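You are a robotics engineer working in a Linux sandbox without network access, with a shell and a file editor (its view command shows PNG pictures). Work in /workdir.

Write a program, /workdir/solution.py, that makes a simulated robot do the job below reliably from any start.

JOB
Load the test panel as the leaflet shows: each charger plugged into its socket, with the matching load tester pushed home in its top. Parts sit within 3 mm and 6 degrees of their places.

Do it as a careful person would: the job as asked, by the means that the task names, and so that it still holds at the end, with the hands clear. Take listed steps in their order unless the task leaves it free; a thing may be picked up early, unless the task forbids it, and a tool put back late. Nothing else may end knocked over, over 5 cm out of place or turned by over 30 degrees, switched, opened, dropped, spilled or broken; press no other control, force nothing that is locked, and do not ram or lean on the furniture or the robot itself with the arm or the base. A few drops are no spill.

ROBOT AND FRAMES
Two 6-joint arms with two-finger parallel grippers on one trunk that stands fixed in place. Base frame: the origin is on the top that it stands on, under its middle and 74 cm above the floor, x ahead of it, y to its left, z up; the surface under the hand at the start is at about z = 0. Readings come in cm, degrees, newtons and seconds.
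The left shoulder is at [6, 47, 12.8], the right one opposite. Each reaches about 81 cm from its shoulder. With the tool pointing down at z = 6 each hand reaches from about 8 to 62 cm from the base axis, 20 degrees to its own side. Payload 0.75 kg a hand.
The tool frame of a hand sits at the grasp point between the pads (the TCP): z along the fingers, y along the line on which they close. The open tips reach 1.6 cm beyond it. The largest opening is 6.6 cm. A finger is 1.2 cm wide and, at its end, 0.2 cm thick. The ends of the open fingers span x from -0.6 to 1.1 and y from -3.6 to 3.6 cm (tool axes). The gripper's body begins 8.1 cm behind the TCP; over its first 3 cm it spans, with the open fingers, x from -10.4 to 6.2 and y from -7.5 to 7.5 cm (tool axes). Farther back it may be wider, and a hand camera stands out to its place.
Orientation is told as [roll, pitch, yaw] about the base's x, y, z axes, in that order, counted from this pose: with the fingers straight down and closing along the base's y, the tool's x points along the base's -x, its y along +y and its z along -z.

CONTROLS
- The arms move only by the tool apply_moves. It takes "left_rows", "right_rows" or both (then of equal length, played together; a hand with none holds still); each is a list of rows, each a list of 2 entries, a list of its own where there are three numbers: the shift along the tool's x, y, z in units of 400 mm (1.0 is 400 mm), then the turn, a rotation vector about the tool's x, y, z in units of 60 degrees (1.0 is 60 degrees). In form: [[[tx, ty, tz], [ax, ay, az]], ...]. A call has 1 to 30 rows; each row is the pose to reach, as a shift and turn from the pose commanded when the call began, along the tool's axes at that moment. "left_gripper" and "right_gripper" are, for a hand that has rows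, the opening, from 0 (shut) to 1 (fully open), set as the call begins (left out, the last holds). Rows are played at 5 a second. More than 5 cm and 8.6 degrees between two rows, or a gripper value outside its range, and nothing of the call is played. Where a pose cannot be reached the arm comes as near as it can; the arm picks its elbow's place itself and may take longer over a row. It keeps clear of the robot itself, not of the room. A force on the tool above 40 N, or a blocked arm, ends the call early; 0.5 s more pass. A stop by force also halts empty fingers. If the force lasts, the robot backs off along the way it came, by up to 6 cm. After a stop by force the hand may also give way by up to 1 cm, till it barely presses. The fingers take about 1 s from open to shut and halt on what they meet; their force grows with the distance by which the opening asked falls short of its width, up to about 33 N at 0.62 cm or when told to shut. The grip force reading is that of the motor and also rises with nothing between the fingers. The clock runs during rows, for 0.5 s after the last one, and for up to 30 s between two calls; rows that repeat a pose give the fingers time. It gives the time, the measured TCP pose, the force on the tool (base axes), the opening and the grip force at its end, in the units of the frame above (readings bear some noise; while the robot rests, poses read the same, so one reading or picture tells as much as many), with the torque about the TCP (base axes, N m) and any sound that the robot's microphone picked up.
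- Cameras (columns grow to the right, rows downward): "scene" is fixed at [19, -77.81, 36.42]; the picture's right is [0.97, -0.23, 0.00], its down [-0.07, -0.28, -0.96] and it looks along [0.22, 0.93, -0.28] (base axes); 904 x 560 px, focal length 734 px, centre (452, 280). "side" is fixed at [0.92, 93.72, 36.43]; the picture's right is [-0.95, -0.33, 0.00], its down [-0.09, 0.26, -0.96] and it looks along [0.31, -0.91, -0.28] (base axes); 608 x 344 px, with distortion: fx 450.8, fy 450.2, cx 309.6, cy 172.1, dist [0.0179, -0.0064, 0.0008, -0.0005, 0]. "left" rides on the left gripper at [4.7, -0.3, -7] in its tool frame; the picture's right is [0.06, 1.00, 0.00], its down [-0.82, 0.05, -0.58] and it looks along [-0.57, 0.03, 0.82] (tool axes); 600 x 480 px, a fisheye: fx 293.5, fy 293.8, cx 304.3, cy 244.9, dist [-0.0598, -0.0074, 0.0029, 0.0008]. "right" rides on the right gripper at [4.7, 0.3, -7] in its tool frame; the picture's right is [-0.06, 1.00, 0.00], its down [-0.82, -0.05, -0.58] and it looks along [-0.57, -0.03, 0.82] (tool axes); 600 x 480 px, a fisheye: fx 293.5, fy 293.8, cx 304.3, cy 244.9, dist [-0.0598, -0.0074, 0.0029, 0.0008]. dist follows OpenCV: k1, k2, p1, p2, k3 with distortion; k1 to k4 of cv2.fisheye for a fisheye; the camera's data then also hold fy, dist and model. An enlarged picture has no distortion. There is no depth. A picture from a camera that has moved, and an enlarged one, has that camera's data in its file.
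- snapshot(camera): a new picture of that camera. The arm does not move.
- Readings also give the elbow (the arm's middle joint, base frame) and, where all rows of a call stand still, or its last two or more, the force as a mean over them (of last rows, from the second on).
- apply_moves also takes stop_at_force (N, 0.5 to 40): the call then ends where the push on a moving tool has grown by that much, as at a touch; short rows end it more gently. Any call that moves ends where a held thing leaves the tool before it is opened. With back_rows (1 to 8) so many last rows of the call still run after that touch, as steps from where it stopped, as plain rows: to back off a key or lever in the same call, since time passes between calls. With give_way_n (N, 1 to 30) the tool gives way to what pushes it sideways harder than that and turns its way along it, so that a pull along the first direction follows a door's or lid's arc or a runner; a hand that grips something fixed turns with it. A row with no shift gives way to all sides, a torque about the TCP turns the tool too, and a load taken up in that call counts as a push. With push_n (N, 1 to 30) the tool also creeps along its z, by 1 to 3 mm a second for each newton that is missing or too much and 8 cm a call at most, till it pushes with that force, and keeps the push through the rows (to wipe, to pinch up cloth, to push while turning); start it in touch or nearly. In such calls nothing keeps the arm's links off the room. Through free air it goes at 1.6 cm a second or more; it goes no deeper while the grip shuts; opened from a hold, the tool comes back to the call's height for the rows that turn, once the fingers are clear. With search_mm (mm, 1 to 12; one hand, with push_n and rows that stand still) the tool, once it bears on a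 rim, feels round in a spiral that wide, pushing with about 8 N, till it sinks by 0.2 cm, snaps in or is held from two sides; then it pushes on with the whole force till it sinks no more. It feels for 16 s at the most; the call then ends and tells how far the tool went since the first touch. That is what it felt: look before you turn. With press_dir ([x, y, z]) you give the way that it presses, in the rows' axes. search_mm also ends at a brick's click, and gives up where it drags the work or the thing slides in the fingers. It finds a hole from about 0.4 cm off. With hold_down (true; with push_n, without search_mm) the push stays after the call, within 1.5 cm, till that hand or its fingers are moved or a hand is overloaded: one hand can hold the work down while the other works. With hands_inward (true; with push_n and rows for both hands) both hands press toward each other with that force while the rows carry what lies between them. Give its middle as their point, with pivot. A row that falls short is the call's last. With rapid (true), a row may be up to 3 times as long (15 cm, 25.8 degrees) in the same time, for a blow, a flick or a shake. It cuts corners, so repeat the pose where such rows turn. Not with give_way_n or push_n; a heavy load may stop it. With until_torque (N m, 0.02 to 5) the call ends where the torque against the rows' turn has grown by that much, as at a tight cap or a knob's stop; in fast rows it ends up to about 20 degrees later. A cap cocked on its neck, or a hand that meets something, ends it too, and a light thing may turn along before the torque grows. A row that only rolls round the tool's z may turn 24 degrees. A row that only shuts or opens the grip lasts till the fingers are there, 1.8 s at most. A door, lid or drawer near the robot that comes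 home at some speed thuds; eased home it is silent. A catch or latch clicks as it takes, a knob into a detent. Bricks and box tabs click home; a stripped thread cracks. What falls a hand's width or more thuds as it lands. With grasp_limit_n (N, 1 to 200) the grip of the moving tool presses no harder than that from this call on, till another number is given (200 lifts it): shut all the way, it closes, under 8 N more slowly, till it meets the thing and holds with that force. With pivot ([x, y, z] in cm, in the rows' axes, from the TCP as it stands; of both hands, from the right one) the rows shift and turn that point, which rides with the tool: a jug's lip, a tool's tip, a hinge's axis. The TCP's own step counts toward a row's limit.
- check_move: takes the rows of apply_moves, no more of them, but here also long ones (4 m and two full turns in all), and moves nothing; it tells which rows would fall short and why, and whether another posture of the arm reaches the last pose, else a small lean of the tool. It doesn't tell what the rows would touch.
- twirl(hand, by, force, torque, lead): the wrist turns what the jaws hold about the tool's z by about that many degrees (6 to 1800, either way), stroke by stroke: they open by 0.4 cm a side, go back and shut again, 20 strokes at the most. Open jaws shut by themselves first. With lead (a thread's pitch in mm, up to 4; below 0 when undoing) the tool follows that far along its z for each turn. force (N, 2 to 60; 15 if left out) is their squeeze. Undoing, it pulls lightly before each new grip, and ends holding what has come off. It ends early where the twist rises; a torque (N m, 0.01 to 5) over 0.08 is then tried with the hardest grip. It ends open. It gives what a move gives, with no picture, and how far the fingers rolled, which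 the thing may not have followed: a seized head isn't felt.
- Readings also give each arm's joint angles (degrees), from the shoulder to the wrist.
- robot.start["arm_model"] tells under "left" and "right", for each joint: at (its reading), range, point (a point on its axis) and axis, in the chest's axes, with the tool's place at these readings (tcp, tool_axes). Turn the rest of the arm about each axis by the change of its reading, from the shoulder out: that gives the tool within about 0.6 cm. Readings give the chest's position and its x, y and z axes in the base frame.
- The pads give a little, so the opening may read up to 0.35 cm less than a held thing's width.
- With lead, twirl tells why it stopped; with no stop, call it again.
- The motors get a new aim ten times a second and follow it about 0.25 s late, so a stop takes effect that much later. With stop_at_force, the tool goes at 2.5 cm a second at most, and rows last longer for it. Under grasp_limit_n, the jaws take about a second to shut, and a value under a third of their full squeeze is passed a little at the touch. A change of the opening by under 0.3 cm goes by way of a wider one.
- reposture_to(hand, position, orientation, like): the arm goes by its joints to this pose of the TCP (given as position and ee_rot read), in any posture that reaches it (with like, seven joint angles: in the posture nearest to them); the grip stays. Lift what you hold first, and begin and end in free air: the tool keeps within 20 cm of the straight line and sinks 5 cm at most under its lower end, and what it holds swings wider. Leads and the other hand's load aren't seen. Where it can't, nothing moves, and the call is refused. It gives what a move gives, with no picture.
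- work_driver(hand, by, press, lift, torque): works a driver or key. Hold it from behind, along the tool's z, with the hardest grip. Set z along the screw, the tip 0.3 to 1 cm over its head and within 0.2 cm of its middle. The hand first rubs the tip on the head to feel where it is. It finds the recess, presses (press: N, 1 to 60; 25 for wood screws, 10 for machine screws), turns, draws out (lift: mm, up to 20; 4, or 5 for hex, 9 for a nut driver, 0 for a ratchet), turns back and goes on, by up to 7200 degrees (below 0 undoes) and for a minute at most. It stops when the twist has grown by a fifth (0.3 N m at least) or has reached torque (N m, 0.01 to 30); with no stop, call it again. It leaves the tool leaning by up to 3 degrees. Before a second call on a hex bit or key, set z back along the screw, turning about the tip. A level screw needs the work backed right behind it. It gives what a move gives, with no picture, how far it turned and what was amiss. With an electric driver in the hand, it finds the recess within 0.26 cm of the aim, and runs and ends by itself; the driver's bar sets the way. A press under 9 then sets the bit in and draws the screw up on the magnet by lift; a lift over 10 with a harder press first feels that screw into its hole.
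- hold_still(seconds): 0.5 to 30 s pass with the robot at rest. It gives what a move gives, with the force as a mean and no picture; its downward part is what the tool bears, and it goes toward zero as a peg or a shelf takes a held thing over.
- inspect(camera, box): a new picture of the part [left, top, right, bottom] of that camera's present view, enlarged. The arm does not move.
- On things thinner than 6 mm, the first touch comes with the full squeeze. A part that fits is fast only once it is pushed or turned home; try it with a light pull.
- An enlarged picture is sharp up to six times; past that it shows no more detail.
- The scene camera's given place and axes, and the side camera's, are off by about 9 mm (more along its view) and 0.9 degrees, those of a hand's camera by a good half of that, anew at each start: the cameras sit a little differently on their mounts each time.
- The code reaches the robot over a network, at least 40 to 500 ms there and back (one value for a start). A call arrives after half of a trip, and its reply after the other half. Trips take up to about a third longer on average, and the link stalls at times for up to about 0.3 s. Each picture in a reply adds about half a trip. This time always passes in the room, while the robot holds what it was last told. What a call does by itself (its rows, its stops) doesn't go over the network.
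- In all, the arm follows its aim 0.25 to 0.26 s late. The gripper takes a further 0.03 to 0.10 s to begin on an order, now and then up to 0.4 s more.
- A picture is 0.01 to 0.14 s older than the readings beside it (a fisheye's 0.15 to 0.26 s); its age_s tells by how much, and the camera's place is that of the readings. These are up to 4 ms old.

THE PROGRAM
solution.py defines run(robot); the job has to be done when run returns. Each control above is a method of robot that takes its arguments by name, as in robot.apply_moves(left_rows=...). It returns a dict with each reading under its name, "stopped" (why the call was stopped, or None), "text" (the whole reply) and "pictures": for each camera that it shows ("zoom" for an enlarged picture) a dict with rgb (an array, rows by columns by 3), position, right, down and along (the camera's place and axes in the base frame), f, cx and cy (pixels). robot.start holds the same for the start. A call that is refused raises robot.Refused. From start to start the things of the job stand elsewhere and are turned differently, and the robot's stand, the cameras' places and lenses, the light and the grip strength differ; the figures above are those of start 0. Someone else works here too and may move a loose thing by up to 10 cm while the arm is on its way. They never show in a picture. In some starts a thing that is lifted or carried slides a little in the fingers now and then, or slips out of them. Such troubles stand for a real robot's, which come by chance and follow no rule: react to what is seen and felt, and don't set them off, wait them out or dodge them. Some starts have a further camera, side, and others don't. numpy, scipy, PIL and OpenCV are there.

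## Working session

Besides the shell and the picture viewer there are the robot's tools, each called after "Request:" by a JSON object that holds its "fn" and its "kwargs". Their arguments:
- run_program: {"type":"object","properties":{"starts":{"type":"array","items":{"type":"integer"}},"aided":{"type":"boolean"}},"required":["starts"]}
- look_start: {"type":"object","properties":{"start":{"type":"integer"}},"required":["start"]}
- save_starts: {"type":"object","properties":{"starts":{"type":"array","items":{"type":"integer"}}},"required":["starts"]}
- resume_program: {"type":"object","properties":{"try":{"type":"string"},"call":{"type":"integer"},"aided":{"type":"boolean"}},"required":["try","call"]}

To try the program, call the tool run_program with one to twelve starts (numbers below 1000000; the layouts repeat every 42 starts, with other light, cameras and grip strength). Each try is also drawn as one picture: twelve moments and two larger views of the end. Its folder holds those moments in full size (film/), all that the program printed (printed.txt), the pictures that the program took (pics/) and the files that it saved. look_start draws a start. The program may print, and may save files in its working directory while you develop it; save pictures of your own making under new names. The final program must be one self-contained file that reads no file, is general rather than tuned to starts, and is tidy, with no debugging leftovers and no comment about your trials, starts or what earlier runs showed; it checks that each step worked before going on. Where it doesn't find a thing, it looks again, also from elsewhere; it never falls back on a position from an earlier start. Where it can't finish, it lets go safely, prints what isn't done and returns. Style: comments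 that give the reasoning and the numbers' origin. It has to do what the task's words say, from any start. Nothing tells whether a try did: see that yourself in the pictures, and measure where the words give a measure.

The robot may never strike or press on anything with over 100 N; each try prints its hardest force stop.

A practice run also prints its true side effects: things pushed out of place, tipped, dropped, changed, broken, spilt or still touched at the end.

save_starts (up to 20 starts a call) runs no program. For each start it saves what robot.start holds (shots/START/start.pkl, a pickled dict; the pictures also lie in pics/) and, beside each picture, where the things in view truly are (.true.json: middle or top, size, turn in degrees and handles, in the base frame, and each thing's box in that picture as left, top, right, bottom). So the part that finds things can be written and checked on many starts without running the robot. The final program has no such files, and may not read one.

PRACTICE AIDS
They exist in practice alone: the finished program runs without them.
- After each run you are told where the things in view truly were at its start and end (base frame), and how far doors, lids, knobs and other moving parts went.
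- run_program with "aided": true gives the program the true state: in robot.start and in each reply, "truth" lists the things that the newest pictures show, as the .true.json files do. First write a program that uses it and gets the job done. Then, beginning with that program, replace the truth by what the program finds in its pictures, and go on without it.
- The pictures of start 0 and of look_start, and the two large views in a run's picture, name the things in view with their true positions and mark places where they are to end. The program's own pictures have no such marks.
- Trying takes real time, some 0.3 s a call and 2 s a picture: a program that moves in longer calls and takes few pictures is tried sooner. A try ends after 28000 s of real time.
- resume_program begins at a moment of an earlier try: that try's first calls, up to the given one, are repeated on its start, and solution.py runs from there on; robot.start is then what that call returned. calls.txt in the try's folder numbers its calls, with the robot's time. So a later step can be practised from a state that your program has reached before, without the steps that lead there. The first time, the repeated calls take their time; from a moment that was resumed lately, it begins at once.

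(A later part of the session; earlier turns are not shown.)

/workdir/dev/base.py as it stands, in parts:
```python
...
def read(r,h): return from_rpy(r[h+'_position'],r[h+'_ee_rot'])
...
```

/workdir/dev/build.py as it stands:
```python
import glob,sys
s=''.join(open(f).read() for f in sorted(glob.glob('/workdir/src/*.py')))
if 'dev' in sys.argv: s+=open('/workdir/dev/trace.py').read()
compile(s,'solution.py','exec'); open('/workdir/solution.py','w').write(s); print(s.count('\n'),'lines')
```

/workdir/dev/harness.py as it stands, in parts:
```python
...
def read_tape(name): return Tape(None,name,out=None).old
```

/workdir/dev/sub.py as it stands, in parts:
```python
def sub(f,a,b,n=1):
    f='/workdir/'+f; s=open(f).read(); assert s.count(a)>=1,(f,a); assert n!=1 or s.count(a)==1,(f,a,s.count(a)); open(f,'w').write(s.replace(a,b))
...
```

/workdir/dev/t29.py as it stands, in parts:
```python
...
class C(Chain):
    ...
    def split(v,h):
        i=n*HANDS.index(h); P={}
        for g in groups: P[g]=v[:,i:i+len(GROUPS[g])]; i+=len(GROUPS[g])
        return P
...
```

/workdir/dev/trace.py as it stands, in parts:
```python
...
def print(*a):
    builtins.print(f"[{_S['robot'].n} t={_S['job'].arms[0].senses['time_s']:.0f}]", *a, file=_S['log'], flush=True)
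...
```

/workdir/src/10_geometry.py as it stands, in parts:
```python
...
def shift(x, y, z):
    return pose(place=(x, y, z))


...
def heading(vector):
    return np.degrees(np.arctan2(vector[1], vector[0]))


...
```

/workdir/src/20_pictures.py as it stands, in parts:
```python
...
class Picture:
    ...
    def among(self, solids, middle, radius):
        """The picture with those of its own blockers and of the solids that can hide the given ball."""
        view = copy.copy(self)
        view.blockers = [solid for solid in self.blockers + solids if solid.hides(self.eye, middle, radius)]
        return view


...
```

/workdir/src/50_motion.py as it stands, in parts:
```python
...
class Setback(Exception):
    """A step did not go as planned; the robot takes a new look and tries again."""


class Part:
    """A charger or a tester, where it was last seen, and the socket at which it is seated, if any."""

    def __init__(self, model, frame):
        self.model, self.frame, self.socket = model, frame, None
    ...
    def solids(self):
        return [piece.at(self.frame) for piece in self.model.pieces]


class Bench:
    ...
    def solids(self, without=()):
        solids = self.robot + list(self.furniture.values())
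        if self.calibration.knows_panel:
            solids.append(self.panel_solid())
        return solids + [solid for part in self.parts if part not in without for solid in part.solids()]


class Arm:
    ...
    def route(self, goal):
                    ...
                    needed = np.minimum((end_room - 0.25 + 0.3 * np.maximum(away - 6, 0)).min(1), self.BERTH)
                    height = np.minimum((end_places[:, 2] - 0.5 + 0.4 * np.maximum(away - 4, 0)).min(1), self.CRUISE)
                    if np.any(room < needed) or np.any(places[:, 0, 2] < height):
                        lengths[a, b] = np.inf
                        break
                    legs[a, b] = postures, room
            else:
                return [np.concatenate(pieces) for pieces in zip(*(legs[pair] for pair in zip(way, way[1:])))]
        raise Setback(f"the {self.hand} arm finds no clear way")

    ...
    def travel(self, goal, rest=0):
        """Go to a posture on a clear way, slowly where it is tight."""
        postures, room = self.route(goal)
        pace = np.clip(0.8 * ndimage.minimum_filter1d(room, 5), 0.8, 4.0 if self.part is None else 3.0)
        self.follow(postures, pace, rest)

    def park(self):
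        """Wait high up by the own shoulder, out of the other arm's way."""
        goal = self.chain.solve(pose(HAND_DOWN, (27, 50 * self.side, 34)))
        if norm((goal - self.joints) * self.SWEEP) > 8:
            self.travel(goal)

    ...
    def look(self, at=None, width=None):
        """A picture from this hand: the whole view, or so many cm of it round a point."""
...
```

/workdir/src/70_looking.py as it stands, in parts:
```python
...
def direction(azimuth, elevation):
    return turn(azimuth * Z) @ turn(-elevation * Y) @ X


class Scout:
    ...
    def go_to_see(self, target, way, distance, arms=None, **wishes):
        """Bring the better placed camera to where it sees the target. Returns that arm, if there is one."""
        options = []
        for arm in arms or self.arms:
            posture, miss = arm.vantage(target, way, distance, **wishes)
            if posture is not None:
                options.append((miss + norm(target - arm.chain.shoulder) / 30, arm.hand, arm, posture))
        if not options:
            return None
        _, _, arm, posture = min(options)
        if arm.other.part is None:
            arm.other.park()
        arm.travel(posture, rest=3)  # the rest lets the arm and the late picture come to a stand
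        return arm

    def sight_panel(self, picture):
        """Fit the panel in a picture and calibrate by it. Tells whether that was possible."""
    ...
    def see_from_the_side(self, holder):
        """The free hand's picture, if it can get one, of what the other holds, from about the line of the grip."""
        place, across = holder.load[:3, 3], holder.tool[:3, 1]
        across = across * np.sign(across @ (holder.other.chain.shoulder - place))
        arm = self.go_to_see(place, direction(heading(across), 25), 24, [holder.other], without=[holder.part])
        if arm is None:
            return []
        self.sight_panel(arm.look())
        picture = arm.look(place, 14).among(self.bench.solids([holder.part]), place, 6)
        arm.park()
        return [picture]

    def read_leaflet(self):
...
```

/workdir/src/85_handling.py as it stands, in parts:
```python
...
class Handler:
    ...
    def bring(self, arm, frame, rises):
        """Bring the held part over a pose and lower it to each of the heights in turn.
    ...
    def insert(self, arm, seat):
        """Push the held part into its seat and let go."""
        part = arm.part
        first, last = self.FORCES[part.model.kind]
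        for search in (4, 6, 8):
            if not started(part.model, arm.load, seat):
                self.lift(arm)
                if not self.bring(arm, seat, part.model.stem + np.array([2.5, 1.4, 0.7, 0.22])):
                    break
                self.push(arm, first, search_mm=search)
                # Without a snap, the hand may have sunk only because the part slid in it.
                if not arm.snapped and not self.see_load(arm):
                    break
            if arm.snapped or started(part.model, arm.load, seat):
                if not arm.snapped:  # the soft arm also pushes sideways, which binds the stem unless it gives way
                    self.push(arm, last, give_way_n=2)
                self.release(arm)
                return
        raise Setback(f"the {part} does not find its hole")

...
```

View /tmp/m303.png

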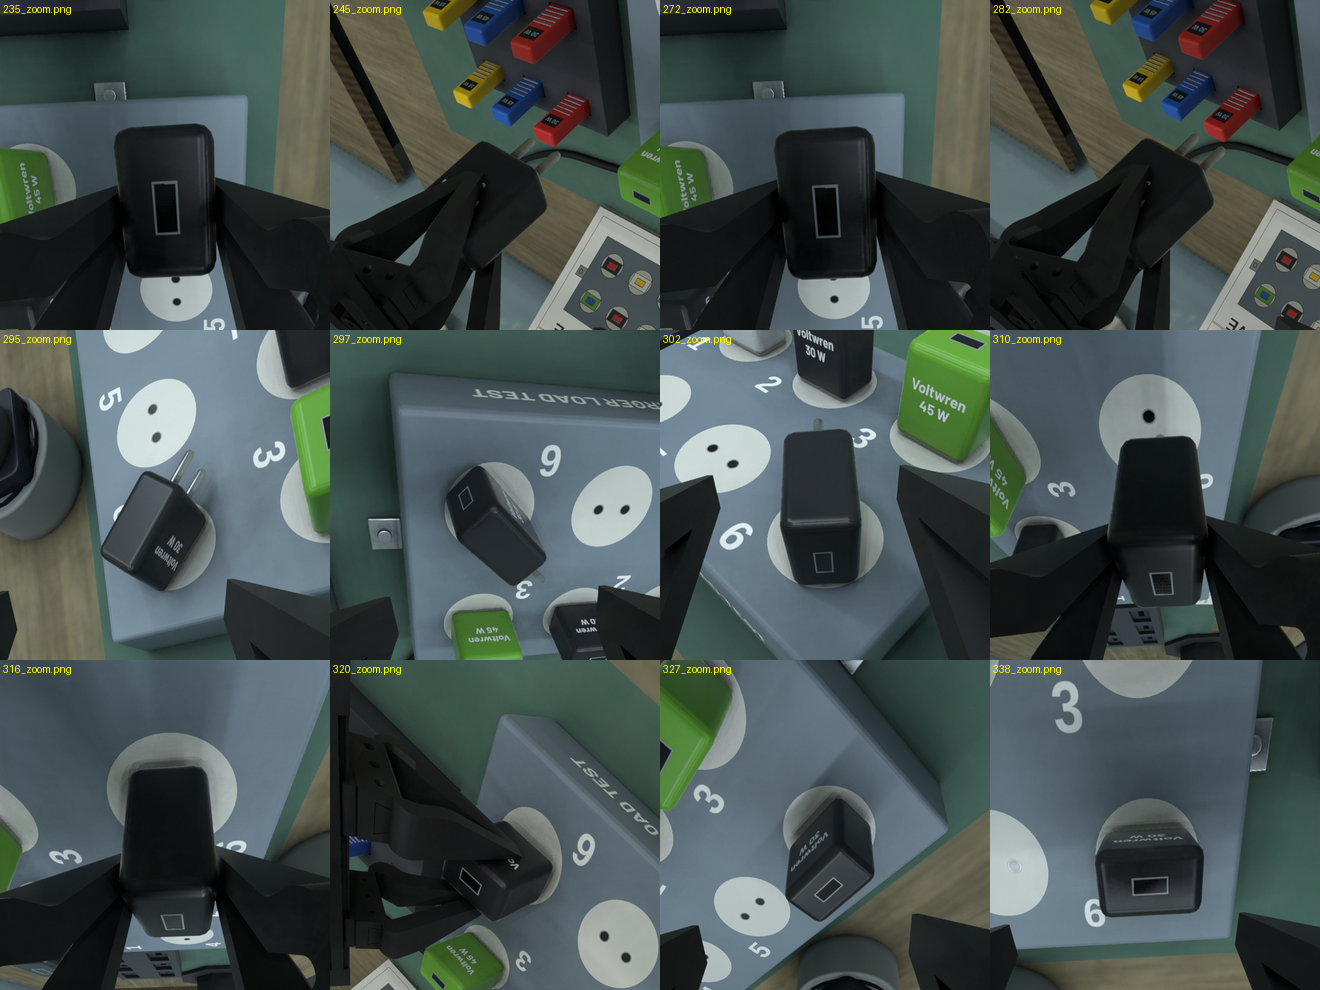

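```bash
cd /workdir; cat > /tmp/an.py <<'E'
import glob,re,numpy as np
np.set_printoptions(precision=2,suppress=True,linewidth=200)
rows=[]
def vec(s): return [np.array([float(x) for x in re.findall(r'-?\d+\.?\d*',v)]) for v in re.findall(r'\[([^\]]*)\]',s)]
for f in sorted(glob.glob('runs/0[234]*/log.txt')):
    cur=None
    for l in open(f):
        body=l.split('] ',1)[-1]
        if body.startswith('PLAN'):
            cur=dict(f=f[5:-8],plan=body.strip()) if 'tester' in body and ' seat ' in body else None
        elif cur is not None and body.startswith(' load') and 'TRUE' in body and 'push' not in cur: cur['true']=vec(body)[-1]
        elif cur is not None and body.startswith(' PUSH') and 'push' not in cur:
            cur['push']=vec(body); cur['snap']='SNAP' in body; cur['t']=body.split()[-1]; rows.append(cur)
import collections
cnt=collections.Counter()
by=collections.defaultdict(list)
for r in rows:
    k=cnt[r['f']]; cnt[r['f']]+=1
    if 'true' in r and r['snap']: by[k].append(np.r_[r['true'][:2],r['push'][0][:2],r['push'][2][:2],r['push'][1],r['push'][3]])
for k in sorted(by):
    a=np.array(by[k]); print(k,len(a),'mean',a.mean(0),'\n     sd  ',a.std(0))
for r in rows[-24:]: print(r['f'],r['plan'][5:90],r.get('true'),*r['push'],r['t'])
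E
python3 /tmp/an.py
cat > solution.py <<'E'
def run(robot):
    print(robot.start["text"])
E
```

```text
0 18 mean [-0.03  0.09 -0.02  0.    0.01  0.1   0.04  0.01  0.01  1.91 -0.57 -0.17] 
     sd   [0.35 0.32 0.06 0.07 0.06 0.13 0.14 0.19 0.19 1.17 0.61 0.37]
1 17 mean [ 0.02  0.04 -0.02  0.04  0.01  0.1   0.07  0.08  0.11  1.51 -0.61 -0.01] 
     sd   [0.31 0.29 0.1  0.05 0.07 0.16 0.16 0.15 0.17 1.02 0.61 0.25]
2 16 mean [ 0.06  0.08 -0.01 -0.04  0.01  0.07  0.04  0.06 -0.04  0.74 -0.45 -0.14] 
     sd   [0.32 0.3  0.08 0.06 0.1  0.06 0.18 0.11 0.14 0.37 0.24 0.2 ]
3 15 mean [-0.04  0.    0.02  0.01  0.    0.09  0.13  0.07  0.01  1.67 -0.27 -0.16] 
     sd   [0.35 0.24 0.06 0.03 0.06 0.13 0.25 0.18 0.15 1.27 0.52 0.31]
4 14 mean [-0.04  0.03 -0.04  0.02 -0.01  0.07  0.04  0.06  0.08  0.88 -0.43 -0.05] 
     sd   [0.37 0.25 0.09 0.05 0.06 0.13 0.14 0.12 0.15 1.16 0.37 0.31]
5 13 mean [ 0.06  0.06 -0.01  0.03  0.02  0.07  0.03  0.07  0.02  0.61 -0.25 -0.1 ] 
     sd   [0.34 0.27 0.04 0.05 0.07 0.1  0.22 0.13 0.12 0.99 0.39 0.21]
039_start189 blue tester right seat [32.1 -7.6 12.6] cost 0.7 w 2.2 tilt 6>6 cam top skew 0 [ 0.34  0.63 -0.01] [-0.02 -0.07  1.09] [-0.1  0.1 -0.1] [0.15 0.01 0.04] [ 0.6 -0.8 -0. ] 4s
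039_start189 blue tester right seat [23.4  8.6 12.6] cost 1.3 w 1.3 tilt 18>18 cam under skew 0 [0.12 0.41 0.02] [0.   0.02 1.1 ] [0.1 0.1 0.2] [ 0.09  0.06 -0.05] [ 3.1 -0.9  0.1] 6s
039_start189 yellow tester right seat [23.3  0.6 12.6] cost 2.1 w 1.3 tilt 66>24 cam top skew 0 [0.16 0.58 0.05] [-0.2   0.12  1.1 ] [0.  0.  0.5] [ 0.12  0.01 -0.08] [ 2.8 -0.3  0.2] 10s
039_start189 red tester right seat [23.1 -7.4 12.6] cost 5.9 w 1.3 tilt 42>48 cam top skew 0 [0.26 0.49 0.09] [-0.06  0.1   1.02] [-0.   0.2  0.3] [ 0.13  0.16 -0.07] [ 1.9 -0.5 -0. ] 4s
039_start204 yellow tester right seat [22.3  4.  12.6] cost 1.0 w 1.3 tilt 12>12 cam under skew 0 [ 0.24 -0.1   0.02] [-0.07 -0.01  0.95] [-0.   0.1  0.2] [-0.01  0.1   0.  ] [ 0.   0.  -0.2] 4s
039_start204 red tester right seat [22.3 -4.  12.6] cost 0.7 w 1.3 tilt 0>0 cam top skew 0 [ 0.19 -0.11 -0.01] [-0.13  0.12  1.15] [0.1 0.1 0.2] [-0.    0.15 -0.03] [ 0.7 -0.1  0.1] 4s
039_start204 blue tester right seat [ 22.3 -12.   12.6] cost 0.7 w 2.2 tilt 0>0 cam top skew 0 [ 0.26 -0.07 -0.01] [-0.02  0.05  1.11] [0.  0.1 0. ] [-0.06  0.12  0.03] [ 0.5 -0.1  0.1] 4s
039_start204 blue tester right seat [13.3  4.  12.6] cost 6.8 w 2.2 tilt 66>24 cam under skew 0 [0.14 0.01 0.11] [-0.06 -0.02  1.38] [0.1 0.2 0.1] [0.02 0.12 0.02] [ 2.  -0.3  0.5] 6s
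039_start204 yellow tester right seat [13.3 -4.  12.6] cost 2.4 w 1.3 tilt 72>18 cam under skew 0 [ 0.21 -0.06 -0.04] [0.08 0.03 1.12] [ 0.  -0.1 -0. ] [0.03 0.25 0.2 ] [ 1.2 -0.3 -0.2] 4s
039_start204 red tester right seat [ 13.3 -12.   12.6] cost 0.7 w 2.2 tilt 0>0 cam top skew 0 [ 0.27 -0.06 -0.06] [0.05 0.1  1.1 ] [-0.1  0.1 -0.1] [-0.01  0.17 -0.02] [ 0.4  0.  -0.3] 4s
040_start224 red tester right seat [37.4  1.2 12.6] cost 1.2 w 1.3 tilt 18>18 cam top skew 0 [ 0.06 -0.14  0.02] [-0.02  0.11  1.64] [ 0.4 -0.3  0.3] [-0.01 -0.23  0.01] [ 3.6 -2.1 -0.3] 8s
040_start224 blue tester right seat [37.5 -6.8 12.6] cost 0.7 w 1.3 tilt 6>6 cam top skew 0 [-0.06 -0.16  0.  ] [-0.04 -0.01  1.35] [ 0.1 -0.2  0.2] [ 0.05 -0.05 -0.01] [ 1.5 -1.6 -0.1] 5s
044_start286 yellow tester right seat [33.1  3.5 12.6] cost 1.2 w 1.3 tilt 12>12 cam top skew 0 [-0.56  0.62  0.02] [ 0.07 -0.04  0.87] [-0.   0.3 -0.1] [-0.05  0.04 -0.04] [ 2.5 -1.3 -0. ] 4s
044_start286 red tester right seat [33.  -4.5 12.6] cost 0.8 w 1.3 tilt 6>6 cam under skew 0 [-0.38  0.33  0.07] [-0.06  0.12  1.08] [-0.   0.1  0.2] [-0.04  0.41 -0.07] [ 2.1 -0.7  0.3] 7s
044_start286 blue tester right seat [ 33.  -12.5  12.6] cost 0.7 w 1.3 tilt 0>0 cam top skew 0 [-0.31  0.39  0.03] [-0.06 -0.03  0.96] [-0.1  0.1 -0.2] [-0.04  0.14 -0.02] [ 0.8 -0.4 -0.1] 4s
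044_start286 blue tester right seat [24.1  3.6 12.6] cost 1.0 w 1.3 tilt 12>12 cam under skew 0 [-0.51  0.28  0.07] [0.07 0.03 1.54] [ 0.4  0.1 -0.1] [0.04 0.24 0.  ] [ 1.3 -0.1 -0.1] 3s
044_start286 yellow tester right seat [24.  -4.4 12.6] cost 0.7 w 1.3 tilt 6>6 cam under skew 0 [-0.44  0.24  0.08] [-0.12 -0.05  1.26] [-0.   0.1  0.1] [-0.07  0.21 -0.07] [ 1.3 -0.3  0.2] 3s
044_start286 red tester right seat [ 24.  -12.4  12.6] cost 0.7 w 2.2 tilt 0>0 cam top skew 0 [-0.28  0.46  0.01] [-0.01  0.05  1.17] [-0.   0.2  0.1] [-0.03  0.1  -0.06] [0.8 0.1 0.1] 4s
044_start303 yellow tester right seat [23.1  4.  12.6] cost 0.9 w 1.3 tilt 12>12 cam under skew 0 [-0.53 -0.07 -0.  ] [0.02 0.03 1.56] [ 0.3 -0.1  0.1] [-0.05  0.33 -0.04] [ 2.3 -0.9 -0.4] 7s
044_start303 red tester right seat [23.  -4.  12.6] cost 0.8 w 1.3 tilt 0>0 cam top skew 0 [-0.47 -0.14  0.08] [0.01 0.03 1.22] [0.1 0.2 0.1] [ 0.01  0.12 -0.02] [ 1.1 -0.1  0.1] 4s
044_start303 blue tester right seat [ 22.9 -12.   12.6] cost 0.7 w 1.3 tilt 0>0 cam top skew 0 [-0.44 -0.04  0.04] [0.02 0.06 1.16] [ 0.2 -0.   0.2] [ 0.    0.16 -0.05] [ 0.9 -0.3  0.2] 4s
044_start303 blue tester right seat [14.1  4.1 12.6] cost 1.0 w 1.3 tilt 6>6 cam under skew 0 [-0.54 -0.2   0.03] [0.05 0.07 1.18] [0.1 0.1 0. ] [ 0.02  0.14 -0.05] [ 2.5  0.3 -0.2] 6s
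044_start303 yellow tester right seat [14.  -3.9 12.6] cost 0.9 w 1.3 tilt 6>6 cam under skew 0 [-0.47 -0.15  0.01] [-0.02 -0.03  1.13] [ 0.  -0.  -0.1] [-0.02  0.12 -0.03] [ 0.7 -0.2  0.1] 4s
044_start303 red tester right seat [ 13.9 -11.9  12.6] cost 0.6 w 2.2 tilt 0>0 cam top skew 0 [-0.33 -0.12  0.07] [-0.02 -0.    1.15] [-0.1  0.1  0.1] [-0.05  0.12 -0.07] [ 0.8 -0.1  0.1] 4s
```

Request:
{"fn": "resume_program", "kwargs": {"try": "042_start303", "call": 269, "aided": true}}

```text
start 303: the program ran to its end; ended at 639 s after 0 calls; force stops 0; side effects: soak5 is still touched; picture: runs/045_start303/film.png
truly, at the start (base frame, cm): white fast charger middle [9.8, 12.8, 1.4], turned -96.0 degrees; yellow load tester middle [25.6, -35.8, 3.8], turned -90.0 degrees; black fast charger middle [35.2, 17.0, 1.4], turned -10.0 degrees; red load tester middle [25.6, -25.2, 3.8], turned -90.0 degrees; green fast charger middle [33.6, 25.9, 1.4], turned -89.0 degrees; blue load tester middle [25.6, -30.5, 3.8], turned -90.0 degrees; green fast charger middle [34.1, -1.0, 1.4], turned -68.0 degrees; blue load tester middle [18.4, -30.5, 3.8], turned -90.0 degrees; white fast charger middle [30.5, 39.7, 1.4], turned 175.0 degrees; yellow load tester middle [18.4, -35.8, 3.8], turned -90.0 degrees; black fast charger middle [12.9, 33.5, 2.2], turned -80.0 degrees; red load tester middle [18.4, -25.2, 3.8], turned -90.0 degrees; leaflet middle [50.5, -6.9, 13.3], turned -92.0 degrees
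truly, at the end (base frame, cm): white fast charger middle [9.8, 12.8, 1.4], turned -96.0 degrees; yellow load tester middle [25.6, -35.8, 3.8], turned -90.0 degrees; black fast charger middle [22.5, -4.0, 6.6], turned 90.0 degrees; red load tester middle [25.6, -25.2, 3.8], turned -90.0 degrees; green fast charger middle [33.6, 25.9, 1.4], turned -89.0 degrees; blue load tester middle [25.6, -30.5, 3.8], turned -90.0 degrees; green fast charger middle [22.5, -12.0, 6.6], turned 90.0 degrees; blue load tester middle [18.4, -30.5, 3.8], turned -90.0 degrees; white fast charger middle [22.5, 4.0, 6.6], turned -90.0 degrees; yellow load tester middle [18.4, -35.8, 3.8], turned -90.0 degrees; black fast charger middle [13.5, -11.8, 7.0], turned -90.0 degrees; red load tester middle [18.4, -25.2, 3.8], turned -90.0 degrees; leaflet middle [50.5, -6.9, 13.3], turned -92.0 degrees
time_s: 638.3
left_position: [26.43, 49.55, 34.82]
left_ee_rot: [-7.6, -1.1, 0.3]
left_force: [0.2, 0.7, -0.3]
left_mean force: [0.2, 0.05, 0.23]
left_moment: [0.01, 0.03, -0.01]
left_finger_gap: 5.03
left_gripper_force: 0.2
left_joint angles: [-14.6, -24.0, 0.0, 90.5, 8.4, 114.2, -11.0]
left_elbow: [-0.68, 45.11, 42.68]
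right_position: [13.41, -11.44, 9.1]
right_ee_rot: [-1.4, -27.0, 92.2]
right_force: [-0.2, 0.1, 1.3]
right_mean force: [-1.49, -3.4, 11.76]
right_moment: [0.16, 0.0, 0.0]
right_finger_gap: 2.73
right_gripper_force: 24.6
right_joint angles: [74.6, -6.8, 0.0, 130.0, 12.8, 31.2, -26.8]
right_elbow: [6.72, -44.33, 43.5]
right joints allow a turn about the tool's z of: [200.0, -150.0]
the right tool went since the first touch: [0.01, 0.34, -1.05]
chest position: [-0.0, 0.01, 12.81]
chest axes: [[1.0, 0.0, 0.0], [0.0, 1.0, 0.0], [0.0, 0.0, 1.0]]
stopped in row 10 (right hand): it sank and bears again, or is held from two sides; the commanded pose is now the measured one
```

```bash
cd /workdir; python3 dev/build.py; cmp solution.py bak/08/clean_solution.py
```

```text
2279 lines
```

```bash
cd /workdir; cat > solution.py <<'E'
def run(robot):
    print("\n".join(l for l in robot.start["text"].split("\n") if not any(k in l for k in ("chest","elbow","joint","moment"))))
E
```

```text
(no output)
```

Request:
{"fn": "resume_program", "kwargs": {"try": "042_start303", "call": 275, "aided": true}}

```text
start 303: the program ran to its end; ended at 656 s after 0 calls; force stops 0; side effects: soak5 is still touched; picture: runs/046_start303/film.png
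truly, at the start (base frame, cm): white fast charger middle [9.8, 12.8, 1.4], turned -96.0 degrees; yellow load tester middle [25.6, -35.8, 3.8], turned -90.0 degrees; black fast charger middle [35.2, 17.0, 1.4], turned -10.0 degrees; red load tester middle [25.6, -25.2, 3.8], turned -90.0 degrees; green fast charger middle [33.6, 25.9, 1.4], turned -89.0 degrees; blue load tester middle [25.6, -30.5, 3.8], turned -90.0 degrees; green fast charger middle [34.1, -1.0, 1.4], turned -68.0 degrees; blue load tester middle [18.4, -30.5, 3.8], turned -90.0 degrees; white fast charger middle [30.5, 39.7, 1.4], turned 175.0 degrees; yellow load tester middle [18.4, -35.8, 3.8], turned -90.0 degrees; black fast charger middle [12.9, 33.5, 2.2], turned -80.0 degrees; red load tester middle [18.4, -25.2, 3.8], turned -90.0 degrees; leaflet middle [50.5, -6.9, 13.3], turned -92.0 degrees
truly, at the end (base frame, cm): white fast charger middle [9.8, 12.8, 1.4], turned -96.0 degrees; yellow load tester middle [25.6, -35.8, 3.8], turned -90.0 degrees; black fast charger middle [22.5, -4.0, 6.6], turned 90.0 degrees; red load tester middle [25.6, -25.2, 3.8], turned -90.0 degrees; green fast charger middle [33.6, 25.9, 1.4], turned -89.0 degrees; blue load tester middle [25.6, -30.5, 3.8], turned -90.0 degrees; green fast charger middle [22.5, -12.0, 6.6], turned 90.0 degrees; blue load tester middle [18.4, -30.5, 3.8], turned -90.0 degrees; white fast charger middle [22.5, 4.0, 6.6], turned -90.0 degrees; yellow load tester middle [18.4, -35.8, 3.8], turned -90.0 degrees; black fast charger middle [13.5, -11.8, 6.9], turned -90.0 degrees; red load tester middle [18.4, -25.2, 3.8], turned -90.0 degrees; leaflet middle [50.5, -6.9, 13.3], turned -92.0 degrees
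time_s: 655.9
left_position: [26.29, 49.66, 34.43]
left_ee_rot: [-7.4, 1.0, 0.7]
left_force: [0.6, 0.5, -1.4]
left_mean force: [0.55, -0.17, -1.07]
left_finger_gap: 5.03
left_gripper_force: 0.2
right_position: [13.32, -11.31, 8.83]
right_ee_rot: [-1.9, -29.9, 92.4]
right_force: [-3.5, -8.2, 30.7]
right_mean force: [-2.64, -8.92, 24.2]
right_finger_gap: 2.75
right_gripper_force: 24.5
```

Request:
{"fn": "resume_program", "kwargs": {"try": "042_start303", "call": 287, "aided": true}}

```text
start 303: the program ran to its end; ended at 683 s after 0 calls; force stops 1, the hardest at 41 N; side effects: soak5 is still touched; picture: runs/047_start303/film.png
truly, at the start (base frame, cm): white fast charger middle [9.8, 12.8, 1.4], turned -96.0 degrees; yellow load tester middle [25.6, -35.8, 3.8], turned -90.0 degrees; black fast charger middle [35.2, 17.0, 1.4], turned -10.0 degrees; red load tester middle [25.6, -25.2, 3.8], turned -90.0 degrees; green fast charger middle [33.6, 25.9, 1.4], turned -89.0 degrees; blue load tester middle [25.6, -30.5, 3.8], turned -90.0 degrees; green fast charger middle [34.1, -1.0, 1.4], turned -68.0 degrees; blue load tester middle [18.4, -30.5, 3.8], turned -90.0 degrees; white fast charger middle [30.5, 39.7, 1.4], turned 175.0 degrees; yellow load tester middle [18.4, -35.8, 3.8], turned -90.0 degrees; black fast charger middle [12.9, 33.5, 2.2], turned -80.0 degrees; red load tester middle [18.4, -25.2, 3.8], turned -90.0 degrees; leaflet middle [50.5, -6.9, 13.3], turned -92.0 degrees
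truly, at the end (base frame, cm): white fast charger middle [9.8, 12.8, 1.4], turned -96.0 degrees; yellow load tester middle [25.6, -35.8, 3.8], turned -90.0 degrees; black fast charger middle [22.5, -4.0, 6.6], turned 90.0 degrees; red load tester middle [25.6, -25.2, 3.8], turned -90.0 degrees; green fast charger middle [33.6, 25.9, 1.4], turned -89.0 degrees; blue load tester middle [25.6, -30.5, 3.8], turned -90.0 degrees; green fast charger middle [22.5, -12.0, 6.6], turned 90.0 degrees; blue load tester middle [18.4, -30.5, 3.8], turned -90.0 degrees; white fast charger middle [22.5, 4.0, 6.6], turned -90.0 degrees; yellow load tester middle [18.4, -35.8, 3.8], turned -90.0 degrees; black fast charger middle [13.5, -12.0, 6.6], turned -90.0 degrees; red load tester middle [18.4, -25.2, 3.8], turned -90.0 degrees; leaflet middle [50.5, -6.9, 13.3], turned -92.0 degrees
time_s: 683.1
left_position: [26.15, 49.65, 34.68]
left_ee_rot: [-7.4, 0.5, 0.7]
left_force: [0.2, 0.4, 0.3]
left_mean force: [0.59, 0.07, 0.5]
left_finger_gap: 5.03
left_gripper_force: 0.2
right_position: [13.37, -10.25, 11.77]
right_ee_rot: [-2.9, 1.9, -178.7]
right_force: [0.1, 0.1, 0.1]
right_mean force: [-0.64, 0.01, 17.31]
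right_finger_gap: 0.0
right_gripper_force: 0.1
heard: snap
stops so far: 1, the hardest at 41 N
stopped in row 8 (right hand): the force on the tool passed its limit at 41 N (the readings are from after the stop); the commanded pose is now the measured one
```

```bash
cd /workdir; python3 dev/build.py; cmp solution.py bak/08/clean_solution.py
```

```text
2279 lines
```

```bash
cd /workdir; cat > /tmp/an2.py <<'E'
import glob,re,numpy as np
np.set_printoptions(precision=2,suppress=True,linewidth=200)
def vec(s): return [np.array([float(x) for x in re.findall(r'-?\d+\.?\d*',v)]) for v in re.findall(r'\[([^\]]*)\]',s)]
for kind in ('charger','tester'):
  rows=[]
  for f in sorted(glob.glob('runs/0[234]*/log.txt')):
    cur=None
    for l in open(f):
        body=l.split('] ',1)[-1]
        if body.startswith('PLAN'):
            cur=dict(f=f[5:-8],plan=body.strip()) if kind in body and ' seat ' in body else None
        elif cur is not None and body.startswith(' PUSH') and 'push' not in cur and 'plain' not in body and 'thumb' not in body:
            cur['push']=vec(body); cur['snap']='SNAP' in body; cur['t']=float(body.split()[-1][:-1]); rows.append(cur)
  for hand,side in (('left',1),('right',-1)):
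    R=[r for r in rows if hand in r['plan']]
    if not R: continue
    a=np.array([np.r_[r['push'][0][:2],r['push'][2][:2]-r['push'][0][:2],r['snap'],r['t']] for r in R])
    print(kind,hand,len(a),'from, drift, snap, t: median',np.median(a,0),'mean',a.mean(0))
    s=-side*a[:,1]
    for lo,hi in ((-1,-.08),(-.08,-.02),(-.02,.04),(.04,.1),(.1,1)):
        m=(s>=lo)&(s<hi)
        if m.any(): print('   outward aim',lo,hi,m.sum(),'snap %.2f t %.1f'%(a[m,4].mean(),a[m,5].mean()),'end %.2f'%np.median(-side*(a[m,1]+a[m,3])))
E
python3 /tmp/an2.py; sed -n 1,60p dev/harness.py; grep -n "stem\|class PartModel" src/30_models.py | head -20
```

```text
charger left 159 from, drift, snap, t: median [ 0.01  0.01  0.01 -0.05  1.    4.  ] mean [ 0.    0.01  0.03 -0.06  0.79  4.98]
   outward aim -1 -0.08 23 snap 0.78 t 6.0 end 0.01
   outward aim -0.08 -0.02 45 snap 0.80 t 4.7 end 0.04
   outward aim -0.02 0.04 50 snap 0.88 t 4.7 end 0.03
   outward aim 0.04 0.1 29 snap 0.72 t 4.6 end 0.03
   outward aim 0.1 1 12 snap 0.58 t 6.1 end 0.11
charger right 81 from, drift, snap, t: median [ 0.01 -0.02  0.01  0.06  1.    4.  ] mean [ 0.02 -0.02  0.04  0.06  0.88  5.62]
   outward aim -1 -0.08 11 snap 0.91 t 5.8 end 0.01
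   outward aim -0.08 -0.02 24 snap 0.92 t 5.6 end 0.03
   outward aim -0.02 0.04 30 snap 0.87 t 5.6 end 0.01
   outward aim 0.04 0.1 15 snap 0.80 t 5.7 end 0.05
   outward aim 0.1 1 1 snap 1.00 t 4.0 end 0.17
tester left 3 from, drift, snap, t: median [-0.11  0.    0.03 -0.15  1.    5.  ] mean [-0.07  0.01  0.02 -0.19  1.    5.  ]
   outward aim -0.08 -0.02 1 snap 1.00 t 4.0 end 0.08
   outward aim -0.02 0.04 2 snap 1.00 t 5.5 end 0.23
tester right 194 from, drift, snap, t: median [0.   0.01 0.01 0.09 1.   4.  ] mean [-0.    0.01  0.01  0.08  0.99  4.96]
   outward aim -1 -0.08 13 snap 1.00 t 4.4 end 0.06
   outward aim -0.08 -0.02 47 snap 1.00 t 4.6 end 0.08
   outward aim -0.02 0.04 72 snap 0.99 t 4.9 end 0.11
   outward aim 0.04 0.1 43 snap 0.98 t 5.3 end 0.08
   outward aim 0.1 1 19 snap 1.00 t 5.5 end 0.13
# records every call so that a try can be replayed offline or resumed
import pickle,zlib,os,json,glob
class Tape:
    def __init__(s,robot=None,source=None,upto=0,out='tape.pkl'):
        s.robot=robot; s.seen=[]; s.n=0; s.old=[]; s.upto=upto
        if source:
            with open((glob.glob(f'/workdir/runs/{source}')+glob.glob(f'/workdir/runs/{source}*'))[0]+'/tape.pkl','rb') as f:
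                while True:
                    try: s.old.append(pickle.load(f))
                    except Exception: break
        s.f=open(out,'wb') if out else None
        s.start=s.old[0][2] if source else robot.start
        s.Refused=robot.Refused if robot else type('Refused',(Exception,),{})
        s.put(('start',{},s.start))
    def put(s,e):
        if s.f: pickle.dump(e,s.f); s.f.flush()
        s.seen.append((e[0],e[1],{"truth":e[2].get("truth")} if isinstance(e[2],dict) else e[2]))
    def __getattr__(s,name):
        def call(**kw):
            s.n+=1
            if s.old and (s.n<=s.upto or s.robot is None):
                if s.n>=len(s.old): raise SystemExit('end of tape')
                e=s.old[s.n]
                if e[0]!=name: raise SystemExit(f'tape diverged at {s.n}: {e[0]} vs {name}')
            else:
                try: e=(name,kw,getattr(s.robot,name)(**kw))
                except s.Refused as x: e=(name,kw,str(x))
            s.put(e)
            if isinstance(e[2],str): raise s.Refused(e[2])
            return e[2]
        return call
def read_tape(name): return Tape(None,name,out=None).old
127:class PartModel(Model):
131:    def __init__(self, colour, half, radius, stem):
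132:        self.colour, self.half, self.radius, self.stem = colour, np.array(half), radius, stem[2]
135:        self.tip = -(self.half[2] + self.stem) * Z
136:        self.pieces = [self.body, box(self.tip - np.multiply(stem, (1, 1, 0)), self.tip + stem)]
194:        edges.block(self.tip + self.stem / 2 * Z, np.r_[self.PLUG, self.stem / 2], 0.03, ANY)
```

```bash
cd /workdir; sed -n 120,225p src/30_models.py; cat > /tmp/tr.py <<'E'
import sys; sys.path.insert(0,'dev')
from harness import read_tape
t=read_tape('044_start303')
for e in t[-12:]:
    if isinstance(e[2],dict) and e[2].get('truth'):
        last=e[2]['truth']
        for x in last:
            if 'yellow' in x.get('name',''): print(x)
        break
E
python3 /tmp/tr.py
```

```text
def finger_solids(tool, gap):
    return [piece.at(tool @ shift(0, side * gap / 2, 0))
            for side, pieces in zip((-1, 1), FINGER_SOLIDS) for piece in pieces]


class PartModel(Model):
    """A charger or a tester. Its frame sits in the middle of its body and, once it is seated,
    has the panel's axes: x across its thickness, y across its width, z up."""

    def __init__(self, colour, half, radius, stem):
        self.colour, self.half, self.radius, self.stem = colour, np.array(half), radius, stem[2]
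        self.body = box(-self.half, self.half)
        self.core = box(0.1 - self.half, self.half - 0.1)
        self.tip = -(self.half[2] + self.stem) * Z
        self.pieces = [self.body, box(self.tip - np.multiply(stem, (1, 1, 0)), self.tip + stem)]
        self.points = np.concatenate([piece.points for piece in self.pieces])
        # Patches of the body's faces: their middles, and their normals as long as their areas.
        spots = np.array([p for p in itertools.product((-1, -0.78, -0.39, 0, 0.39, 0.78, 1), repeat=3)
                          if np.sum(np.abs(p) == 1) == 1])
        self.skin = spots * self.half
        self.patches = np.fix(spots) * np.prod(self.half) / self.half * 4 / 25

    def edges(self, eye):
        outline, marks = Edges(eye), Edges(eye, 0.12)
        outline.block(np.zeros(3), self.half, self.radius, BODY)
        self.add_marks(marks)
        rows = marks.table()
        return np.concatenate([outline.table(), rows[~self.core.hides(eye, rows[:, :3], 0.05)]])

    def likeness(self, picture, frame):
        points = self.skin[~self.core.hides(apply(inverse(frame), picture.eye), self.skin)]
        points = apply(frame, points)
        points = points[picture.shows(points)]
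        if len(points) < 5:
            return None
        colours = picture.sample(picture.project(points))
        typical = colours[PAINTS[self.colour](colours) > 0.5]
        hue, level = tint(np.median(typical if len(typical) > 4 else colours, 0))

        def rate(rgb):
            other_hue, other_level = tint(rgb)
            slack = 0.14 + 0.3 * norm(hue)
            return np.exp(-0.5 * (norm(other_hue - hue) / slack) ** 2 - 0.5 * ((other_level - level) / 0.75) ** 2)
        return rate


class ChargerModel(PartModel):
    kind = "charger"
    PORT = np.array([0.37, 0.76])

    def __init__(self, colour):
        super().__init__(colour, (1.4, 2.2, 2.5), 0.4, (0.2, 1.15, 1.9))

    def add_marks(self, edges):
        # The port is dark and has a light rim, whose outer edge is the clearer one on a black body.
        port, kind = (self.PORT + 0.07, BRIGHT) if self.colour == "black" else (self.PORT, DARK)
        edges.rectangle(self.half[2] * Z, port[0] * X, port[1] * Y, kind)
        edges.rods(self.tip + np.outer((-0.5, 0.5), PIN_PITCH * Y) + 0.95 * Z, np.array([Z, Z]) * 0.7, 0.2, ANY)


class TesterModel(PartModel):
    kind = "tester"
    PLUG = np.array([0.225, 0.6])
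    LABEL = (1.35, 0.8, 0.55)

    def __init__(self, colour):
        super().__init__(colour, (0.65, 1.1, 2.6), 0.2, (*self.PLUG, 0.9))

    def add_marks(self, edges):
        height, half_width, half_height = self.LABEL
        for side in (-1, 1):
            edges.rectangle(height * Z + side * self.half[0] * X, half_width * Y, side * half_height * Z, DARK)
        edges.block(self.tip + self.stem / 2 * Z, np.r_[self.PLUG, self.stem / 2], 0.03, ANY)


def ramp(value, low, high):
    return np.clip((value - low) / (high - low), 0, 1)


def lead(rgb, a, b):
    """By how much colour channel a exceeds channel b, as a log ratio."""
    return np.log((rgb[..., a] + 12.0) / (rgb[..., b] + 12.0))


def lowest(*rates):
    return np.minimum.reduce(rates)


def greyness(rgb):
    """1 for a grey; the mat is greener by a lead of 0.27 and the wood is redder than blue by 0.3."""
    return lowest(ramp(lead(rgb, 1, 0), 0.22, 0.15), ramp(np.abs(lead(rgb, 0, 2) + 0.07), 0.22, 0.14))


# How much a balanced colour looks like each paint; the bounds lie between the paints and what is near them.
PAINTS = {
    "green": lambda c: lowest(ramp(lead(c, 1, 2), 0.22, 0.4), ramp(lead(c, 1, 0), 0.1, 0.22)),
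    "white": lambda c: lowest(greyness(c), ramp(lead(c, 0, 2), -0.15, -0.09), ramp(c.mean(-1), 85, 115)),
    "black": lambda c: lowest(np.maximum(greyness(c), ramp(c.mean(-1), 42, 30)), ramp(c.mean(-1), 135, 100)),
    "red": lambda c: ramp(lead(c, 0, 1), 0.3, 0.55),
    "yellow": lambda c: lowest(ramp(lead(c, 1, 2), 0.35, 0.55), ramp(lead(c, 0, 1), -0.1, 0.0)),
    "blue": lambda c: lowest(ramp(lead(c, 2, 0), 0.3, 0.5), ramp(lead(c, 2, 1), 0.15, 0.3)),
}
MODELS = {model.colour: model for model in [ChargerModel(colour) for colour in ("white", "black", "green")]
          + [TesterModel(colour) for colour in ("yellow", "red", "blue")]}
{'name': 'yellow load tester', 'centre': [22.5, 4.2, 12.2], 'size': [2.2, 1.3, 6.1], 'yaw': 89.0, 'tilt': 1, 'foot_top_z': [9.1, 15.3]}
{'name': 'yellow load tester', 'centre': [13.5, -4.0, 12.2], 'size': [2.2, 1.3, 6.1], 'yaw': 90.0, 'tilt': 0, 'foot_top_z': [9.1, 15.2]}
```

```bash
cd /workdir; mkdir -p bak/09 && cp -r src bak/09/src_before && cat > /tmp/ed.py <<'E'
exec(open('/workdir/dev/sub.py').read())
import inspect; print(open('/workdir/dev/sub.py').read())
E
python3 /tmp/ed.py
```

```text
def sub(f,a,b,n=1):
    f='/workdir/'+f; s=open(f).read(); assert s.count(a)>=1,(f,a); assert n!=1 or s.count(a)==1,(f,a,s.count(a)); open(f,'w').write(s.replace(a,b))
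def cut(f,a,b,new):
    f='/workdir/'+f; s=open(f).read(); assert s.count(a)==1,(f,a,s.count(a)); i=s.index(a); j=s.index(b,i) if b else len(s); open(f,'w').write(s[:i]+new+s[j:])
```

```bash
cd /workdir; cat > /tmp/ed.py <<'E'
exec(open('/workdir/dev/sub.py').read())
sub('src/50_motion.py','''    """A step did not go as planned; the robot takes a new look and tries again."""

''','''    """A step did not go as planned; the robot takes a new look and tries again."""


class NoWay(Setback):
    """An arm has stayed where it was, for want of a clear way."""

''')
sub('src/50_motion.py','raise Setback(f"the {self.hand} arm finds no clear way")','raise NoWay(f"the {self.hand} arm finds no clear way")')
sub('src/70_looking.py','''Returns that arm, if there is one."""
        options = []''','''Returns that arm, if one gets there."""
        options = []''')
sub('src/70_looking.py','''        if not options:
            return None
        _, _, arm, posture = min(options)
        if arm.other.part is None:
            arm.other.park()
        arm.travel(posture, rest=3)  # the rest lets the arm and the late picture come to a stand
        return arm
''','''        for _, _, arm, posture in sorted(options):
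            if arm.other.part is None:
                arm.other.park()
            with contextlib.suppress(NoWay):
                arm.travel(posture, rest=3)  # the rest lets the arm and the late picture come to a stand
                return arm
        return None
''')
sub('src/70_looking.py','''        arm = self.go_to_see(place, direction(heading(across), 25), 24, [holder.other], without=[holder.part])
        if arm is None:
            return []
        self.sight_panel(arm.look())
        picture = arm.look(place, 14).among(self.bench.solids([holder.part]), place, 6)
        arm.park()
        return [picture]
''','''        for way in (across, -across):  # from its own side first
            arm = self.go_to_see(place, direction(heading(way), 25), 24, [holder.other], without=[holder.part])
            if arm is not None:
                self.sight_panel(arm.look())
                picture = arm.look(place, 14).among(self.bench.solids([holder.part]), place, 6)
                arm.park()
                return [picture]
        return []
''')
sub('src/85_handling.py','''        first, last = self.FORCES[part.model.kind]
''','''        first, last = self.FORCES[part.model.kind]
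        # The readings show the soft arm stretch by half a millimetre as it takes up a push, so it aims that much short.
        short = seat @ shift(0, 0.05 * arm.side, 0)
''')
sub('src/85_handling.py','if not self.bring(arm, seat, part.model.stem','if not self.bring(arm, short, part.model.stem')
E
python3 /tmp/ed.py; cat src/00_head.py; sed -n 1,20p src/10_geometry.py
```

```text
"""Load the test panel as its leaflet shows: six chargers into their sockets, then six load testers into them.

1. Both hand cameras look at the panel from several postures, which calibrates the soft arms to about 1 mm.
2. Wide views give the furniture and the parts; an enlarged view of the leaflet gives the layout.
3. Each part is looked at closely, picked and pushed home till it snaps. Chargers mostly lie flat and have
   to stand, so the hand takes them at a slant; where that is awkward, it first lays them on the panel.
4. After any setback the hands are emptied and the robot looks again before it goes on.
"""
import copy
import itertools

import cv2
import numpy as np
from scipy import ndimage
from scipy.sparse.csgraph import dijkstra
from scipy.spatial import ConvexHull
from scipy.spatial.transform import Rotation

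# ---------------------------------------------------------------- geometry
# Lengths are in cm and angles in degrees. A pose is a 4 x 4 matrix; most helpers also take stacks.

X, Y, Z = np.eye(3)
HANDS = ("left", "right")


def pose(rotation=np.eye(3), place=(0, 0, 0)):
    result = np.zeros(np.broadcast_shapes(np.shape(rotation)[:-2], np.shape(place)[:-1]) + (4, 4))
    result[..., :3, :3], result[..., :3, 3], result[..., 3, 3] = rotation, place, 1
```

```bash
cd /workdir; sed -i 's/^import copy$/import contextlib\nimport copy/' src/00_head.py; python3 dev/build.py; awk 'length>120' solution.py; python3 dev/build.py dev; df -h /workdir | tail -1; du -sh runs; python3 -c "
import random; random.seed(5)
want=[0,2,6,7,11,15,16,17,18,19,23,27,30,31,33,35,38,40,41,9,21,36,34,1]
print([42*random.randrange(20,23000)+w for w in want])"
```

```text
2286 lines
2362 lines
/dev/vda        252G  3.8G   78G   5% /
1.6G	runs
[858102, 352382, 494262, 951055, 898181, 730311, 40756, 641651, 343578, 893989, 72221, 216705, 156648, 512515, 646413, 340193, 524870, 749194, 141203, 790701, 344001, 18894, 299116, 562549]
```

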